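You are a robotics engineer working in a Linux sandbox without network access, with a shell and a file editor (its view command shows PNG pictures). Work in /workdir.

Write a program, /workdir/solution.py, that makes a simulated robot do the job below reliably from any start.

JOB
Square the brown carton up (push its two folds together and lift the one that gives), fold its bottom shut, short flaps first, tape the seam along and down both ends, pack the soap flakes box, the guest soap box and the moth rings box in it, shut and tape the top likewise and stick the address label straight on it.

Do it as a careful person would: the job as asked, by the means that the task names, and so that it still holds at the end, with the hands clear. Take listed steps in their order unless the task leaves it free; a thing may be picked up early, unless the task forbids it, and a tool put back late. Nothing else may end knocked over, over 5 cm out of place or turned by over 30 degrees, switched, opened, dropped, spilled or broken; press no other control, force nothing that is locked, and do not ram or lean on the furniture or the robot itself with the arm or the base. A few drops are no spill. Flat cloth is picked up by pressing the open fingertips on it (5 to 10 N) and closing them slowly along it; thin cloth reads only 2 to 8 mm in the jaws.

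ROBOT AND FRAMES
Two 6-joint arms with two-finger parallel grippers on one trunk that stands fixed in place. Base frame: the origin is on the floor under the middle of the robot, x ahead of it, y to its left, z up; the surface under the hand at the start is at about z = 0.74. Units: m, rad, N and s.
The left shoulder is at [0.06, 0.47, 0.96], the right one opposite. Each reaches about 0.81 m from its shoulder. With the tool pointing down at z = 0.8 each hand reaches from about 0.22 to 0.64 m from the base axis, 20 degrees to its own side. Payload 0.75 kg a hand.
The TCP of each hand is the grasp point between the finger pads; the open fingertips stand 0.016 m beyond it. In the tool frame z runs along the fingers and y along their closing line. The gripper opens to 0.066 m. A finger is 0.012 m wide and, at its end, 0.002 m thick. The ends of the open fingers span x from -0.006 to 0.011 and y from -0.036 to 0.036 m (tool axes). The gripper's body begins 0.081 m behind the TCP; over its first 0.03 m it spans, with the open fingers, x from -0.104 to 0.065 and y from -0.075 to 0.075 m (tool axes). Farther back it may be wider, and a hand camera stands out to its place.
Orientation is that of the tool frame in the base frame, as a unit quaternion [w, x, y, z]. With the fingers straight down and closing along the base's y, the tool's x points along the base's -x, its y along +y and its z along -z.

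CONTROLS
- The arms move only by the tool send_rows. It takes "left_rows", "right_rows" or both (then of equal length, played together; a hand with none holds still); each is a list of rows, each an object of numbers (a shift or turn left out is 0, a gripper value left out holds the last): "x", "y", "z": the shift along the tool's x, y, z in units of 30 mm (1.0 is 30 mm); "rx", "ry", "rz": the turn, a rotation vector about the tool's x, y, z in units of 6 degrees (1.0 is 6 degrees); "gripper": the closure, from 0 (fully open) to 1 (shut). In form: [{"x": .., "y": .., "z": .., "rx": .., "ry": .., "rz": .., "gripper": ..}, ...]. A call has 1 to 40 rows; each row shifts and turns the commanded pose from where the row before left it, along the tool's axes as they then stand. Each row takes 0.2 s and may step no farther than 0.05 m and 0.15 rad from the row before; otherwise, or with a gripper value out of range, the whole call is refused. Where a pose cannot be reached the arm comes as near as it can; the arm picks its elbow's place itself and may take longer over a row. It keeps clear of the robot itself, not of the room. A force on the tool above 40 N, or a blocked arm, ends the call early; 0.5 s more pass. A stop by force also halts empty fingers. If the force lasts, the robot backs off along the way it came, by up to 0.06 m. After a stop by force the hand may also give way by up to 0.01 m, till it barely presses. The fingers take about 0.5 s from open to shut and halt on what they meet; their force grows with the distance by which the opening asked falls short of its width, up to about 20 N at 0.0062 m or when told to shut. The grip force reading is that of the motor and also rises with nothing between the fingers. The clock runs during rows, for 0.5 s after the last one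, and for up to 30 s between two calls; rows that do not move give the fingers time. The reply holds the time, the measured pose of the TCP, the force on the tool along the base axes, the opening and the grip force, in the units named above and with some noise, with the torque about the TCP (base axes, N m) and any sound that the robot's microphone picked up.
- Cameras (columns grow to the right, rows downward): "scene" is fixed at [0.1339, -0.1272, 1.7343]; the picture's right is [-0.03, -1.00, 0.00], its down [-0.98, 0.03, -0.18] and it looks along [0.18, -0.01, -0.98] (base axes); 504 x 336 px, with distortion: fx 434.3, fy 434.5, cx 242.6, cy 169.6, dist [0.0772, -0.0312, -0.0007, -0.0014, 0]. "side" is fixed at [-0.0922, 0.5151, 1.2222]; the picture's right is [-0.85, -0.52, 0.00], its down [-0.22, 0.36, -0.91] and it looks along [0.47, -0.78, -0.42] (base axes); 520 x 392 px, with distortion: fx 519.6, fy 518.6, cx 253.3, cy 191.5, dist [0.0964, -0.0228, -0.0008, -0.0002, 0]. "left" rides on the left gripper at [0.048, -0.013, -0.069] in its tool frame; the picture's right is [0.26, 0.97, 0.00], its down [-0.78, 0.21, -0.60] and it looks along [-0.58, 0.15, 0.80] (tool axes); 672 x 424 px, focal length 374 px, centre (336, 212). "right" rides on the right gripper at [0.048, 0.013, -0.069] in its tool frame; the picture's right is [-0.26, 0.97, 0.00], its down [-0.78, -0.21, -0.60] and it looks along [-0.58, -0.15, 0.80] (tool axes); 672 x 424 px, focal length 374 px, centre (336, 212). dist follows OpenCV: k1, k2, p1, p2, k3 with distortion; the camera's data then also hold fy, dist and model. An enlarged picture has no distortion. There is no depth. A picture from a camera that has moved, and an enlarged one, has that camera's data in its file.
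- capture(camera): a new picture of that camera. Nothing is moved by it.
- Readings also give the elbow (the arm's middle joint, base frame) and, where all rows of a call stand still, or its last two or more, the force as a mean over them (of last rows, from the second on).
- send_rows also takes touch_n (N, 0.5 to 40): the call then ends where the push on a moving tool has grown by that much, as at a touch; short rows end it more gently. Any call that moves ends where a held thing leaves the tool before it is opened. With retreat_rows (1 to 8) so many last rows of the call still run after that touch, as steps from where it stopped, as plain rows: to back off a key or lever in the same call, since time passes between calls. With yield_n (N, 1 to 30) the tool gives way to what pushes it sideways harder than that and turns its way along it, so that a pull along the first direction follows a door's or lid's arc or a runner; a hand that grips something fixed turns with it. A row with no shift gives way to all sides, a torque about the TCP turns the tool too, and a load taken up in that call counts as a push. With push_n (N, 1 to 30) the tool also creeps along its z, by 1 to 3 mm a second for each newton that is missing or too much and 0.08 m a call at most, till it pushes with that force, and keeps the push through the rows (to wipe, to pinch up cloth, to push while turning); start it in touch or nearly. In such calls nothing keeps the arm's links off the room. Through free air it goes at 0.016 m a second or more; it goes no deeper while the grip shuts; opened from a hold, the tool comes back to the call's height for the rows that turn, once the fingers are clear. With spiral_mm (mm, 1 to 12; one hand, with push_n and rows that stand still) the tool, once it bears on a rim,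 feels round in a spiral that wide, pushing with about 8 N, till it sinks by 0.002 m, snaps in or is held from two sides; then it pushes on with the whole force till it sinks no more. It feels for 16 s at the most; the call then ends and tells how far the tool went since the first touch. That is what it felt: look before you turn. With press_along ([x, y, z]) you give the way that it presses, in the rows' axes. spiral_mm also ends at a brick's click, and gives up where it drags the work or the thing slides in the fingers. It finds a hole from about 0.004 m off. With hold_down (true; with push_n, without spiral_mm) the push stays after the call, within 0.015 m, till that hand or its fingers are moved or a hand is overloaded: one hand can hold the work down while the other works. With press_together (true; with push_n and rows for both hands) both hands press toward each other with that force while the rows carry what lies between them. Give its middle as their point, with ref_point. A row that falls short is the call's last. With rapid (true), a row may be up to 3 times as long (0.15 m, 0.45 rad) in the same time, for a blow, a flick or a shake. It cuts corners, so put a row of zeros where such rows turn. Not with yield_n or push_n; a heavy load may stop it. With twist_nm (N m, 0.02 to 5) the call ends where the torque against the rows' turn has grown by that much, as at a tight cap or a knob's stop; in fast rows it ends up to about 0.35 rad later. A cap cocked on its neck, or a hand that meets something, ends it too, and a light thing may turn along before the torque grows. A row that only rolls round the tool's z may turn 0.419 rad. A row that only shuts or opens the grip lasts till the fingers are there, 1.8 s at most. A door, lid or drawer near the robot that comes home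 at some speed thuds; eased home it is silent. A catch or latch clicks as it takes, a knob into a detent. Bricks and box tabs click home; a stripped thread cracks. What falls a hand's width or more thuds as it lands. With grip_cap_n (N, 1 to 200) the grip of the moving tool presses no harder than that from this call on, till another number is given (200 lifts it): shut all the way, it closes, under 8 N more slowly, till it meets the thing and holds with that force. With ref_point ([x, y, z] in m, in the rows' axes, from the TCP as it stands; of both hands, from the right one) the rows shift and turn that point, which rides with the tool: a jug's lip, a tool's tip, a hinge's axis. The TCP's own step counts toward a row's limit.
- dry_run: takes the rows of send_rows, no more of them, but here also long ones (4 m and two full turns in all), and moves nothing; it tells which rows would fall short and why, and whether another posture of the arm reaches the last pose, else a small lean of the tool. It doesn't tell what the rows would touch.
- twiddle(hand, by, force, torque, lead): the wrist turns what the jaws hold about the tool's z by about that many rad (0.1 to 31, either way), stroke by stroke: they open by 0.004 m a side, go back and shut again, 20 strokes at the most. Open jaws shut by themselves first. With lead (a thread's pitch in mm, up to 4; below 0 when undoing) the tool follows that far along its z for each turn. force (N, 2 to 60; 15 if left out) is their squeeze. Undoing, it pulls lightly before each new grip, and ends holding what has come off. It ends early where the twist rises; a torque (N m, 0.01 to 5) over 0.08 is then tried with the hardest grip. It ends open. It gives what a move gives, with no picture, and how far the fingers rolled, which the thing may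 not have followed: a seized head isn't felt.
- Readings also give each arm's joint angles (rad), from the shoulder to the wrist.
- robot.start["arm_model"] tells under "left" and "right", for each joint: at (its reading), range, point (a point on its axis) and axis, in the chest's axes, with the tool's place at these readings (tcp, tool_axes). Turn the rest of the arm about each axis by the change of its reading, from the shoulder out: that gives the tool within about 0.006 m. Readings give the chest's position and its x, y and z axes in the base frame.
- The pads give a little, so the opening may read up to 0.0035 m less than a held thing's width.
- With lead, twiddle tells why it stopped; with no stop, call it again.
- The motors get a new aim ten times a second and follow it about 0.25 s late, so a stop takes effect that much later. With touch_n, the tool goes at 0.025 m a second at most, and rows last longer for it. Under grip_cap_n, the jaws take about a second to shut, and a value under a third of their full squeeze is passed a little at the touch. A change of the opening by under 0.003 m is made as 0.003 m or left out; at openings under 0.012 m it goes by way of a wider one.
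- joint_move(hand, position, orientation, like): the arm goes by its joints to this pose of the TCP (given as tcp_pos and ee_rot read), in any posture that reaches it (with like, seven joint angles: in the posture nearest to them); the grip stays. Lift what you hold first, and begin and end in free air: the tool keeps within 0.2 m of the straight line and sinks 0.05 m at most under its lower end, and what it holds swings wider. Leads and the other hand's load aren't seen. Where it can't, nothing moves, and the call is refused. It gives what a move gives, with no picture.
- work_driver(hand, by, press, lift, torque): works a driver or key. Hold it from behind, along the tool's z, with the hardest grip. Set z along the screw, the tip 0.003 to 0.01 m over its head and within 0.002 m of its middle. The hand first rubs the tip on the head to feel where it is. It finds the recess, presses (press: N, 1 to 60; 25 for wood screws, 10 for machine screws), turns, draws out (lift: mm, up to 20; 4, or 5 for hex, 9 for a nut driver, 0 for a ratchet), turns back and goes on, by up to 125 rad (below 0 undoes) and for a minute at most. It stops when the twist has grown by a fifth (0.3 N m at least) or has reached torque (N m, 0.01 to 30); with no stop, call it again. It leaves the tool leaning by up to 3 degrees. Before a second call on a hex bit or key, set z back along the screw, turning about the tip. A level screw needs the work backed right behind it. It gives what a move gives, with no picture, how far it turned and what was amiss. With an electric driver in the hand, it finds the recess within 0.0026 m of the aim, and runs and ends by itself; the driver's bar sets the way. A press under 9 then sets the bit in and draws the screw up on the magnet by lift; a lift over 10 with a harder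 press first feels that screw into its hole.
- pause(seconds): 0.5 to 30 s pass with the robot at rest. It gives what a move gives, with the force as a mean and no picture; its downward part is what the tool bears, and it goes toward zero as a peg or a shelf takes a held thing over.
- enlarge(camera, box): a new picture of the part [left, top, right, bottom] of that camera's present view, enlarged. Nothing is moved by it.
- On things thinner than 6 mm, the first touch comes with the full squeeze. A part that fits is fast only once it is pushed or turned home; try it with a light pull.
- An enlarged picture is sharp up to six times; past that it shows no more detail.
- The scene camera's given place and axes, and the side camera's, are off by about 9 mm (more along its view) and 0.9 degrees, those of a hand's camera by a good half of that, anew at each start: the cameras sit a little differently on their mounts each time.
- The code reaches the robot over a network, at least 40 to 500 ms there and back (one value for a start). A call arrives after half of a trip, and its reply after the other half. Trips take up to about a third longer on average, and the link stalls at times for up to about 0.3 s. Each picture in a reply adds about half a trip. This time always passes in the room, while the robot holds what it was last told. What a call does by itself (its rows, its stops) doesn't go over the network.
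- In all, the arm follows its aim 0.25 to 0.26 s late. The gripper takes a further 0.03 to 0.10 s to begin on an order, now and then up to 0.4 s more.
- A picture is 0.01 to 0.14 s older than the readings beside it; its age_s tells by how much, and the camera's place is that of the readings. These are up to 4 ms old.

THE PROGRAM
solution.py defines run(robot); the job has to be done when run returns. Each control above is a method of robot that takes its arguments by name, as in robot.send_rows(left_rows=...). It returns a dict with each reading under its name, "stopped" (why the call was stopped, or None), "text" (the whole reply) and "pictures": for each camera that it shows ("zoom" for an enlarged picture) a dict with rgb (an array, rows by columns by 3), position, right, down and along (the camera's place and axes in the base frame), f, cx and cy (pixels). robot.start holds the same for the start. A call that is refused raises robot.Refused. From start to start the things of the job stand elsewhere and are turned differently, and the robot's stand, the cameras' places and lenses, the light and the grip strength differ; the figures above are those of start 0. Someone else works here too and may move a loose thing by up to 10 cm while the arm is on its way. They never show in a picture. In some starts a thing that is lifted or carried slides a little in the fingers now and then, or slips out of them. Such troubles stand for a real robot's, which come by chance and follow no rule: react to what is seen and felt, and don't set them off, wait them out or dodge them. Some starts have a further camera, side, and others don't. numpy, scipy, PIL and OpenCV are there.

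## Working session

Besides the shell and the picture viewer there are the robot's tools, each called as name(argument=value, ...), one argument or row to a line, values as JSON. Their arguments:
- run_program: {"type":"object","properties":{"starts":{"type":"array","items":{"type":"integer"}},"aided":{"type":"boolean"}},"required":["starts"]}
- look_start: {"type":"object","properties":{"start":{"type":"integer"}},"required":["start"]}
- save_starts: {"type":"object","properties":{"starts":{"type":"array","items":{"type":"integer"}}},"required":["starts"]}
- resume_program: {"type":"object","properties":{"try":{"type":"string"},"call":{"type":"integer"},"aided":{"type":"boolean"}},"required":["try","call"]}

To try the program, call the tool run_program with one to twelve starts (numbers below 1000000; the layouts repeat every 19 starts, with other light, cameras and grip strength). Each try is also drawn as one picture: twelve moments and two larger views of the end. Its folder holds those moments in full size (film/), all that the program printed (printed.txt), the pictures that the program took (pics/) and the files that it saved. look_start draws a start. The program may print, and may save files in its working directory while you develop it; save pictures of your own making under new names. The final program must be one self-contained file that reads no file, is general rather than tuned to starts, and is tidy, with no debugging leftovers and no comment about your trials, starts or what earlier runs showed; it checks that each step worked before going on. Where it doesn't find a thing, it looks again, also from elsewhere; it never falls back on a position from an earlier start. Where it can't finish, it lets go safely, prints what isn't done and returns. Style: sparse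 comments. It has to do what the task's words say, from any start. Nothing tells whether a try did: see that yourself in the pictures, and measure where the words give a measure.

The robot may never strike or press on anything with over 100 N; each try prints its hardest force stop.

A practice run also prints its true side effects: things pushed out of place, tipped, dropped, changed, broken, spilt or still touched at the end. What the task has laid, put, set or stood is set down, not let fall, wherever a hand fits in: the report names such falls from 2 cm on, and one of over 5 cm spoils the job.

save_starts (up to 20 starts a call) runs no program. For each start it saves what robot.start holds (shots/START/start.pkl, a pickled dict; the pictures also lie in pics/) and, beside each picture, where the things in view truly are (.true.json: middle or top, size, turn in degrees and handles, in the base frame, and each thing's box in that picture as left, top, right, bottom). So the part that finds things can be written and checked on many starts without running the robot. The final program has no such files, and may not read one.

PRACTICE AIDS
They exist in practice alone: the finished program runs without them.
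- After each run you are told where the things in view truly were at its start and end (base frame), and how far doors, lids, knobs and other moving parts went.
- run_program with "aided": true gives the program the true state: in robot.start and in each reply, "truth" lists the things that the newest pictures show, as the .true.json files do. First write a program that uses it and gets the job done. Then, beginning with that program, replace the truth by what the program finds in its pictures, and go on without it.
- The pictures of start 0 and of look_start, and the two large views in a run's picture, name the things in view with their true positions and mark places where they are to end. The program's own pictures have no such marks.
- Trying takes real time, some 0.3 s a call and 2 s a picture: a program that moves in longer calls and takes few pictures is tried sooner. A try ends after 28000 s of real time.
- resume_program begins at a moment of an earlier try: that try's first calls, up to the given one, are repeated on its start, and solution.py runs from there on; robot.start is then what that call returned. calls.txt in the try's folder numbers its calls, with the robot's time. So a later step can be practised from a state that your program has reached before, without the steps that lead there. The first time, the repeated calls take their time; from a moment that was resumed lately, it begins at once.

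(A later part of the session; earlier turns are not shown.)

```bash
cd /workdir && ls && wc -l p/*.py src/*.py tools/*
```

```text
cal_dev.json
p
pics
runs
shots
solution.py
src
start0
tools
view
   168 p/a_geometry.py
   101 p/b_kinematics.py
   253 p/c_arms.py
   193 p/d_cameras.py
    53 p/k_job.py
    20 p/x_survey.py
   112 src/base0.py
     8 src/box.py
    93 src/carton.py
    93 src/carton_v1.py
    12 src/e1.py
    33 src/e10.py
    41 src/e11.py
    40 src/e12.py
    14 src/e13.py
    17 src/e2.py
    32 src/e3.py
    20 src/e4.py
     5 src/e5.py
    21 src/e6.py
    17 src/e7.py
    18 src/e8.py
    19 src/e9.py
    14 src/geo.py
    37 src/gun.py
   213 src/lib.py
   170 src/lib_old.py
     2 tools/b.sh
    81 tools/ba.py
    31 tools/dry.py
    20 tools/dv.py
    64 tools/fake.py
    16 tools/fric.py
    37 tools/kfit.py
     8 tools/kp.py
     2 tools/last.sh
    22 tools/lay.py
    17 tools/load.py
     6 tools/mk.py
     3 tools/mk.sh
    16 tools/mont.py
     2 tools/pr.sh
     3 tools/show.sh
    18 tools/t1.py
    19 tools/t_cal.py
  2184 total
```

```bash
cd /workdir && cat p/a_geometry.py p/b_kinematics.py
```

```text
"""Squares up a flat carton, tapes its bottom, packs three boxes, tapes its top and labels it."""
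import copy
import itertools
import math

import cv2
import numpy as np
from scipy.spatial.transform import Rotation

X, Y, Z = np.eye(3)
TABLE = 0.74


class Trouble(Exception):
    """A step that did not work out."""


# ---------------------------------------------------------------- geometry
# Angles are in degrees, except for joints and rotation vectors. A pose is (position, axes).

def vec(*values):
    return np.array(values, float)


def sin(deg):
    return math.sin(math.radians(deg))


def cos(deg):
    return math.cos(math.radians(deg))


def norm(v):
    return np.linalg.norm(v, axis=-1)


def unit(v):
    return np.asarray(v, float) / norm(v)[..., None]


def heading(v):
    return math.degrees(math.atan2(v[1], v[0]))


def wrap(deg, period=360):
    return (deg + period / 2) % period - period / 2


def sweep(first, last, step):
    return np.linspace(first, last, 1 + max(1, math.ceil(abs(last - first) / step)))


def turned(vector):
    return cv2.Rodrigues(np.asarray(vector, float))[0]


def turn_of(R):
    return cv2.Rodrigues(R)[0][:, 0]


def rot(axis, deg):
    return turned(unit(axis) * math.radians(deg))


def frame(z, y):
    z = unit(z)
    y = unit(y - z * (y @ z))
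    return np.column_stack([np.cross(y, z), y, z])


def frame_x(z, x):
    return frame(z, np.cross(z, x))


def moved(pose, shift):
    return pose[0] + shift, pose[1]


def blend(a, b, shares):
    turn = turn_of(a[1].T @ b[1])
    return [(a[0] + (b[0] - a[0]) * s, a[1] @ turned(turn * s)) for s in shares]


def steps_between(a, b, step, turn=0.12):
    return max(1, math.ceil(max(norm(a[0] - b[0]) / step, norm(turn_of(a[1].T @ b[1])) / turn) - 1e-6))


def fill(paths, step, turn=0.12):
    """Subdivides equally long pose lists together."""
    out = {key: [path[0]] for key, path in paths.items()}
    for i in range(1, max(map(len, paths.values()))):
        n = max(steps_between(path[i - 1], path[i], step, turn) for path in paths.values())
        for key, path in paths.items():
            out[key] += blend(path[i - 1], path[i], np.arange(1, n + 1) / n)
    return out


# A solid is a 5 x 3 array: centre, three axes, half sizes. Sets of them are stacked.

def solid(centre, half, axes=np.eye(3)):
    return np.vstack([centre, axes.T, half])[None].astype(float)


def block(low, high):
    return solid(np.add(low, high) / 2, np.abs(np.subtract(high, low)) / 2)


def joined(sets):
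    return np.concatenate([np.zeros((0, 5, 3)), *sets])


def placed(solids, position, axes):
    out = np.empty(np.shape(axes)[:-2] + solids.shape)
    out[..., :4, :] = solids[:, :4] @ np.swapaxes(axes, -1, -2)[..., None, :, :]
    out[..., 0, :] += np.asarray(position)[..., None, :]
    out[..., 4, :] = solids[:, 4]
    return out


def seen_from(solids, position, axes):
    return placed(solids, -position @ axes, axes.T)


CORNERS = np.array(list(itertools.product((-1., 1.), repeat=3)))


def corners(solids):
    return solids[..., None, 0, :] + (CORNERS * solids[..., None, 4, :]) @ solids[..., 1:4, :]


def separation(a, b):
    """Gap between paired solids along their best separating axis."""
    R = a[:, 1:4] @ b[:, 1:4].transpose(0, 2, 1)
    t = np.einsum('nij,nj->ni', a[:, 1:4], b[:, 0] - a[:, 0])
    A, ha, hb = np.abs(R), a[:, 4], b[:, 4]
    faces_a = np.abs(t) - ha - np.einsum('nij,nj->ni', A, hb)
    faces_b = np.abs(np.einsum('ni,nij->nj', t, R)) - hb - np.einsum('ni,nij->nj', ha, A)
    u, v = [1, 2, 0], [2, 0, 1]
    edges = (np.abs(t[:, v, None] * R[:, u] - t[:, u, None] * R[:, v])
             - ha[:, u, None] * A[:, v] - ha[:, v, None] * A[:, u]
             - hb[:, None, u] * A[:, :, v] - hb[:, None, v] * A[:, :, u])
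    length = np.sqrt(np.maximum(1 - R * R, 1e-9))
    edges = np.where(length > 0.02, edges / length, -1)
    return np.maximum(np.maximum(faces_a, faces_b).max(1), edges.max((1, 2)))


def gaps(moving, others, horizon=0.06):
    """Gaps (moments x moving x others), exact up to the horizon."""
    others = np.broadcast_to(others, moving.shape[:1] + others.shape[-3:])
    n, k = others.shape[:2]
    local = moving[:, :, 0] @ others[:, :, 1:4].reshape(n, 3 * k, 3).transpose(0, 2, 1)
    origin = np.einsum('nkij,nkj->nki', others[:, :, 1:4], others[:, :, 0])
    beyond = np.abs(local.reshape(n, moving.shape[1], k, 3) - origin[:, None]) - others[:, None, :, 4]
    out = norm(np.maximum(beyond, 0)) - norm(moving[:, :, 4])[..., None]
    n, m, k = np.nonzero(out < horizon)
    out[n, m, k] = np.maximum(out[n, m, k], separation(moving[n, m], others[n, k]))
    return np.minimum(out, horizon)


def hidden(points, eye, solids, depth=0.004):
    """Which points lie more than depth behind the face of a solid, seen from the eye."""
    start = np.einsum('kij,kj->ki', solids[:, 1:4], eye - solids[:, 0])
    ray = ((points - eye) @ solids[:, 1:4].reshape(-1, 3).T).reshape(len(points), len(solids), 3) + 1e-12
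    a, b = (-solids[:, 4] - start) / ray, (solids[:, 4] - start) / ray
    enter, leave = np.minimum(a, b).max(2), np.maximum(a, b).min(2)
    return ((enter < leave) & (enter > 0) & (enter < 1 - depth / norm(points - eye)[:, None])).any(1)


# ---------------------------------------------------------------- the robot's shape and kinematics

HANDS = ('left', 'right')
SIDE = {'left': -1, 'right': 1}
OTHER = {'left': 'right', 'right': 'left'}
SHOULDER = {'left': vec(0.06, 0.47, 0.96), 'right': vec(0.06, -0.47, 0.96)}
LOW = vec(-3.054, -1.815, 0.24, -3.054, -1.8326, -3.054)
HIGH = vec(3.054, 1.2217, 3.1067, 3.054, 2.199, 3.054)
LEVER = vec(0.6, 0.6, 0.45, 0.2, 0.22, 0.11)
OPEN = 0.066
DOWN = np.diag([-1., 1., -1.])
PLATFORM = block((-0.4, -0.7, 0.6), (0.175, 0.7, 0.832))
UPPER_ARM = joined([block((-0.025, -0.05, 0.06), (0.025, 0.05, 0.31)), block((0, -0.055, 0.27), (0.09, 0.055, 0.33))])
FOREARM = joined([block((-0.028, -0.05, -0.02), (0.028, 0.05, 0.2)), block((-0.03, -0.04, 0.2), (0.03, 0.04, 0.32))])
FINGER_CUTS = (0, 0.007, 0.016, 0.028, 0.043, 0.06, 0.091)
ARM_PARTS, BODY_PARTS, FINGER_PARTS = 4, 5, 2 * (len(FINGER_CUTS) - 1)


def spin(axis, angle):
    R = np.zeros(np.shape(angle) + (3, 3))
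    i, j = (axis + 1) % 3, (axis + 2) % 3
    R[..., axis, axis] = 1
    R[..., i, i] = R[..., j, j] = np.cos(angle)
    R[..., j, i] = np.sin(angle)
    R[..., i, j] = -R[..., j, i]
    return R


def links(hand, q):
    upper = spin(2, SIDE[hand] * q[..., 0]) @ spin(1, q[..., 1])
    elbow = SHOULDER[hand] + upper @ vec(0.06, 0, 0.3)
    fore = upper @ spin(1, q[..., 2])
    tool = fore @ spin(2, SIDE[hand] * q[..., 3]) @ spin(1, q[..., 4]) @ spin(2, SIDE[hand] * q[..., 5])
    return (SHOULDER[hand], upper), (elbow, fore), (elbow + 0.3 * fore[..., 2] + 0.2 * tool[..., 2], tool)


def forward(hand, q):
    return links(hand, q)[2]


def jacobian(hand, q):
    p, R = forward(hand, q + 1e-4 * np.eye(7, 6, -1))
    dR = R[1:] @ R[0].T
    return np.vstack([(p[1:] - p[0]).T, dR[:, 2, 1], dR[:, 0, 2], dR[:, 1, 0]]) / 1e-4


def postures(hand, poses):
    """The continuous joint paths through a dense list of poses; none if one is out of reach."""
    p, R = (np.array(part) for part in zip(*poses))
    wrist = p - 0.2 * R[:, :, 2] - SHOULDER[hand]
    far, upper, kink = norm(wrist), math.hypot(0.06, 0.3), math.atan2(0.06, 0.3)
    if far.max() > upper + 0.3 - 1e-4 or far.min() < 0.05:
        return []
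    waist = np.arctan2(wrist[:, 1], wrist[:, 0])
    lift = (np.arctan2(norm(wrist[:, :2]), wrist[:, 2]) - kink
            - np.arccos((upper ** 2 + far ** 2 - 0.09) / (2 * upper * far)))
    bend = np.pi + kink - np.arccos((upper ** 2 + 0.09 - far ** 2) / (0.6 * upper))
    M = np.swapaxes(spin(2, waist) @ spin(1, lift + bend), 1, 2) @ R
    g, out = SIDE[hand], []
    for flip in (1, -1):
        q = np.column_stack([g * waist, lift, bend, g * np.arctan2(flip * M[:, 1, 2], flip * M[:, 0, 2]),
                             flip * np.arccos(np.clip(M[:, 2, 2], -1, 1)),
                             g * np.arctan2(flip * M[:, 2, 1], -flip * M[:, 2, 0])])
        out.append(np.unwrap(q, axis=0))
    return out


def nearest_posture(hand, poses, like):
    paths = [q + 2 * np.pi * np.round((like - q[0]) / (2 * np.pi)) for q in postures(hand, poses)]
    return min(paths, key=lambda q: np.abs(q[0] - like).sum(), default=None)


def joint_room(q):
    """Least distance of read joint angles from their limits and from the wrist's singularity."""
    return min((q - LOW).min(), (HIGH - q).min(), np.abs(q[..., 4]).min() - 0.1)


def hand_shape(hand, width):
    y = SIDE[hand] * 0.013
    parts = [block((-0.033, -0.035, -0.225), (0.03, 0.035, -0.1)),
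             block((-0.033, -0.075, -0.1), (0.027, 0.075, -0.075)),
             block((0.035, y - 0.011, -0.088), (0.057, y + 0.011, -0.068)),
             block((-0.104, -0.022, -0.125), (-0.055, 0.022, -0.085)),
             block((-0.055, -0.02, -0.125), (-0.03, 0.02, -0.1))]
    for near, far in zip(FINGER_CUTS, FINGER_CUTS[1:]):
        d = min(0.064, 0.3 * near + 0.7 * far)
        parts += [block((-0.001 - 0.42 * d, s * (width / 2 + 0.087 * near), 0.016 - far),
                        (0.008 + 0.31 * d, s * (width / 2 + 0.002 + 0.42 * d), 0.016 - near)) for s in (-1, 1)]
    return joined(parts)


def arm_shape(hand, q, tool_shape):
    upper, fore, tool = links(hand, q)
    return np.concatenate([placed(UPPER_ARM, *upper), placed(FOREARM, *fore), placed(tool_shape, *tool)], axis=-3)


def tip_at(point, axes, y=0.0, x=0.0035, depth=0.0):
    """The tool pose that puts a place at the fingers' ends on a point."""
    return point - axes @ vec(x, y, 0.016 - depth), axes
```

```bash
cd /workdir && cat p/c_arms.py
```

```text
# ---------------------------------------------------------------- moving the arms

STICTION = vec(3.4, 15, 7.5, 4, 5, 4) * 1e-3
NOTHING = joined([])


def sag(q):
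    return vec(0, -0.012 - 0.057 * (0.06 * math.cos(q[1]) + 0.3 * math.sin(q[1])), -0.006, 0, 0, 0)


def eased(path):
    """Slows the end of a joint path so that the arm does not overshoot."""
    return np.vstack([path[:-1], path[-2] + np.outer([0.62, 0.88, 1], path[-1] - path[-2])])


class Arms:
    """Drives the arms in true joint angles, which are the read ones plus a calibrated offset."""

    def __init__(self, robot):
        self.robot, self.last = robot, robot.start
        self.offset = {hand: np.zeros(6) for hand in HANDS}
        self.width = {hand: self.last[hand + '_width'] for hand in HANDS}
        self.load = {hand: NOTHING for hand in HANDS}
        self.sent, self.aim, self.drag, self.bias, self.unsure = {}, {}, {}, {}, {}
        self.heard = ''
        for hand in HANDS:
            self.resync(hand)

    def call(self, name, **arguments):
        self.last = getattr(self.robot, name)(**arguments)
        self.heard += ''.join(line for line in self.last['text'].splitlines() if line.startswith('heard'))
        if self.last['stopped'] or 'out of reach' in self.last['text']:
            for hand in HANDS:
                if name == 'pause' or hand + '_rows' in arguments or hand == arguments.get('hand'):
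                    self.resync(hand)
            return False
        return True

    def pause(self):
        return self.call('pause', seconds=0.5)

    def read_pose(self, hand):
        w, x, y, z = self.last[hand + '_ee_rot']
        return np.array(self.last[hand + '_tcp_pos']), Rotation.from_quat([x, y, z, w]).as_matrix()

    def read_joints(self, hand):
        coarse = np.delete(self.last[hand + '_joint angles'], 2)
        fine = nearest_posture(hand, [self.read_pose(hand)], coarse)
        return fine[0] if fine is not None and np.abs(fine[0] - coarse).max() < 0.012 else coarse

    def joints(self, hand):
        return self.read_joints(hand) + self.offset[hand]

    def pose(self, hand):
        return forward(hand, self.joints(hand))

    def goal(self, hand):
        return forward(hand, self.aim[hand])

    def opening(self, hand):
        return self.last[hand + '_width']

    def force(self, hand):
        return np.array(self.last[hand + '_wrist_force'])

    def tool_shape(self, hand, width=None):
        return joined([hand_shape(hand, max(self.width[hand], self.opening(hand)) if width is None else width),
                       self.load[hand]])

    def shape(self, hand):
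        return arm_shape(hand, self.joints(hand), self.tool_shape(hand))

    def resync(self, hand):
        self.sent[hand], self.aim[hand] = self.read_pose(hand), self.joints(hand)
        self.drag[hand], self.bias[hand], self.unsure[hand] = np.zeros(6), np.zeros(6), True

    def command(self, hand, q):
        """The pose to ask for so that the joints come to rest at q, despite weight and friction."""
        self.drag[hand] = np.clip(self.drag[hand] + (q - self.aim[hand]) / 0.003, -1, 1)
        self.aim[hand] = q
        return q - self.offset[hand] + sag(q) + STICTION * self.drag[hand] + self.bias[hand]

    def swing(self, hand, q):
        """One move by the joints; it also fixes what the commanded pose is."""
        asked = self.command(hand, q)
        self.sent[hand], self.unsure[hand] = forward(hand, asked), False
        x, y, z, w = Rotation.from_matrix(self.sent[hand][1]).as_quat().tolist()
        try:
            return self.call('joint_move', hand=hand, position=self.sent[hand][0].tolist(), orientation=[w, x, y, z],
                             like=np.insert(asked, 2, 0).tolist())
        except self.robot.Refused:
            self.resync(hand)
            return False

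    def follow(self, paths, widths=(), **options):
        """Plays joint paths of equal length, a row for each entry. False if the robot stopped early."""
        self.width.update(widths)
        rows = {hand: [] for hand in paths}
        for entry in zip(*paths.values()):
            poses = {hand: forward(hand, self.command(hand, q)) for hand, q in zip(paths, entry)}
            n = max(steps_between(self.sent[hand], poses[hand], 0.049, 0.147) for hand in paths)
            for hand in paths:
                for p, R in blend(self.sent[hand], poses[hand], np.arange(1, n + 1) / n):
                    p0, R0 = self.sent[hand]
                    values = [*(p - p0) @ R0 / 0.03, *np.degrees(turn_of(R0.T @ R)) / 6]
                    row = dict(zip(('x', 'y', 'z', 'rx', 'ry', 'rz'), map(float, values)))
                    if hand in widths:
                        row['gripper'] = float(np.clip(1 - widths[hand] / OPEN, 0, 1))
                    rows[hand].append(row)
                    self.sent[hand] = p0 + R0 @ vec(*values[:3]) * 0.03, R0 @ turned(np.radians(values[3:]) * 6)
        return all(self.call('send_rows', **{hand + '_rows': part[i:i + 40] for hand, part in rows.items()}, **options)
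                   for i in range(0, max(map(len, rows.values())), 40))

    def grip(self, hand, width, **options):
        return self.follow({hand: [self.aim[hand]]}, {hand: width}, **options)

    def trace(self, tracks, step, turn=0.12):
        """Joint paths from the present aim through pose lists."""
        n = max(map(len, tracks.values()))
        dense = fill({hand: [self.goal(hand), *track, *track[-1:] * (n - len(track))]
                      for hand, track in tracks.items()}, step, turn)
        paths = {hand: nearest_posture(hand, poses, self.aim[hand]) for hand, poses in dense.items()}
        for hand, q in paths.items():
            if q is None or joint_room(q[1:] - self.offset[hand]) < -0.03:
                raise Trouble(f'the {hand} hand cannot reach where it has to go')
        return paths

    def move(self, step=0.02, turn=0.12, widths=(), options=(), **tracks):
        paths = self.trace(tracks, step, turn)
        return self.follow({hand: eased(q)[1:] for hand, q in paths.items()}, widths, **dict(options))

    def correct(self, hand, free):
        """Leans the command against a load, so that the fingertips keep their aim across a direction."""
        (p, R), (P, Q) = self.pose(hand), self.goal(hand)
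        error = P + 0.016 * Q[:, 2] - p - 0.016 * R[:, 2]
        twist = np.r_[error - free * (error @ free), turn_of(Q @ R.T)]
        self.bias[hand] = self.bias[hand] + 0.8 * np.linalg.lstsq(jacobian(hand, self.joints(hand)), twist, 1e-2)[0]


class Room:
    """Known obstacles, and collision-free joint paths among them."""

    def __init__(self, arms):
        self.arms = arms
        self.things = {'table': (block((-0.2, -2, 0.5), (2, 2, TABLE)), 0.02), 'platform': (PLATFORM, 0.025),
                       'behind': (block((-0.6, -0.3, 0.8), (0.0, 0.3, 2)), 0.02)}
        self.random = np.random.default_rng(0)

    def put(self, name, solids, margin=0.025):
        self.things[name] = solids, margin

    def obstacles(self, without=()):
        kept = [thing for name, thing in self.things.items() if name not in without]
        return joined(solids for solids, _ in kept), np.concatenate([[m] * len(solids) for solids, m in kept])

    def clearance(self, hand, q, tool_shape, obstacles):
        """Gaps between an arm's parts, but the upper arm, and obstacles along a joint path."""
        shape = arm_shape(hand, q, tool_shape)
        own = gaps(shape[:, ARM_PARTS + 1:], np.concatenate([shape[:, :3], np.broadcast_to(self.base(hand), (len(q), 1, 5, 3))], 1))
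        return gaps(shape[:, 1:], obstacles), own.min((1, 2))

    @staticmethod
    def base(hand):
        return solid(SHOULDER[hand] - 0.04 * Z, (0.075, 0.075, 0.1))

    def route(self, hand, goal):
        """Corner points of a path from the present aim to a goal, by a two-way random tree."""
        arms, start = self.arms, self.arms.aim[hand]
        tool, other = arms.tool_shape(hand), arms.shape(OTHER[hand])
        solids, margins = self.obstacles()
        solids, margins = joined([solids, other]), np.r_[margins, [0.04] * len(other)]
        at_ends, own_at_ends = self.clearance(hand, np.array([start, goal]), tool, solids)
        low, high = LOW + arms.offset[hand] + 0.06, HIGH + arms.offset[hand] - 0.06

        def length(a, b):
            return norm((a - b) * LEVER)

        def free_share(a, b):
            q = np.linspace(a, b, 2 + int(length(a, b) / 0.015))
            for first in range(1, len(q), 12):
                part = q[first:first + 12]
                gap, own = self.clearance(hand, part, tool, solids)
                need = margins
                for end, there in zip((start, goal), at_ends):
                    need = np.minimum(need, there - 0.003 + 0.1 * length(part, end)[:, None, None])
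                blocked = (gap < need).any((1, 2)) | (own < min(0.01, own_at_ends.min() - 0.003))
                if blocked.any():
                    return (first + blocked.argmax() - 1) / (len(q) - 1)
            return 1

        def free(a, b):
            return free_share(a, b) == 1

        def grow(tree, target):
            nearest = min(tree, key=lambda path: length(path[-1], target))
            share = free_share(nearest[-1], target)
            if share > 0:
                tree.append(nearest + [target if share == 1 else nearest[-1] + (target - nearest[-1]) * share * 0.7])
                return tree[-1]

        trees, path = ([[start]], [[goal]]), [start, goal] if free(start, goal) else None
        for i in range(1500):
            if path:
                break
            tree, spread = trees[i % 2], self.random.uniform(0.03, 0.15 + 0.0003 * i)
            centre = start + (goal - start) * self.random.uniform() if i % 4 < 2 else tree[self.random.integers(len(tree))][-1]
            sample = centre + self.random.normal(0, spread, 6) / np.maximum(LEVER, 0.3)
            one = grow(tree, np.clip(sample, low, high))
            two = one and grow(trees[1 - i % 2], one[-1])
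            if two and length(one[-1], two[-1]) < 1e-9:
                path = (one + two[-2::-1])[::1 - 2 * (i % 2)]
        if not path:
            raise Trouble(f'no free way for the {hand} hand')
        for _ in range(25 if len(path) > 2 else 0):
            i, j = np.sort(self.random.integers(len(path) - 1, size=2))
            a, b = (path[k] + (path[k + 1] - path[k]) * self.random.uniform() for k in (i, j))
            if i < j and free(a, b):
                path[i + 1:j + 1] = [a, b]
        for i in range(len(path) - 2, 0, -1):
            if free(path[i - 1], path[i + 1]):
                del path[i]
        return path

    def travel(self, hand, goal):
        """Moves a hand through free air; the wrist's singularity is crossed by a joint move."""
        arms = self.arms
        arms.bias[hand] = np.zeros(6)
        if arms.unsure[hand]:
            arms.swing(hand, arms.joints(hand))
        corners_, path = self.route(hand, goal), [arms.aim[hand]]
        for a, b in zip(corners_, corners_[1:]):
            n = max(norm((a - b) * LEVER) / 0.05, np.abs(a - b).max() / 0.13)
            path += list(eased(np.linspace(a, b, 2 + int(n)))[1:])
        path = np.array(path)
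        singular = np.abs(path[:, 4] - arms.offset[hand][4]) < 0.15
        awkward = singular[1:] | singular[:-1]
        for by_joints, group in itertools.groupby(range(1, len(path)), key=lambda i: awkward[i - 1]):
            part = path[list(group)]
            stops = part[::-8][::-1]
            if not (all(arms.swing(hand, q) for q in stops) if by_joints else arms.follow({hand: part})):
                raise Trouble(f'the {hand} hand was stopped on its way')
        if np.abs(arms.joints(hand) - goal).max() > 0.1 and not arms.swing(hand, goal):
            raise Trouble(f'the {hand} hand did not arrive')

    def slack(self, hand, q, width=None, without=('carton', 'table')):
        """How much room a joint path has to spare, in metres: to obstacles and, scaled, to joint limits."""
        solids, margins = self.obstacles(without + ('platform',))
        tool, read = self.arms.tool_shape(hand, width), q - self.arms.offset[hand]
        gap, own = self.clearance(hand, q, tool, solids)
        platform = gaps(arm_shape(hand, read, tool)[:, 2:], PLATFORM).min()
        return min((gap - margins + 0.012).min(), own.min(), platform - 0.004, 0.15 * (joint_room(read) - 0.04))
```

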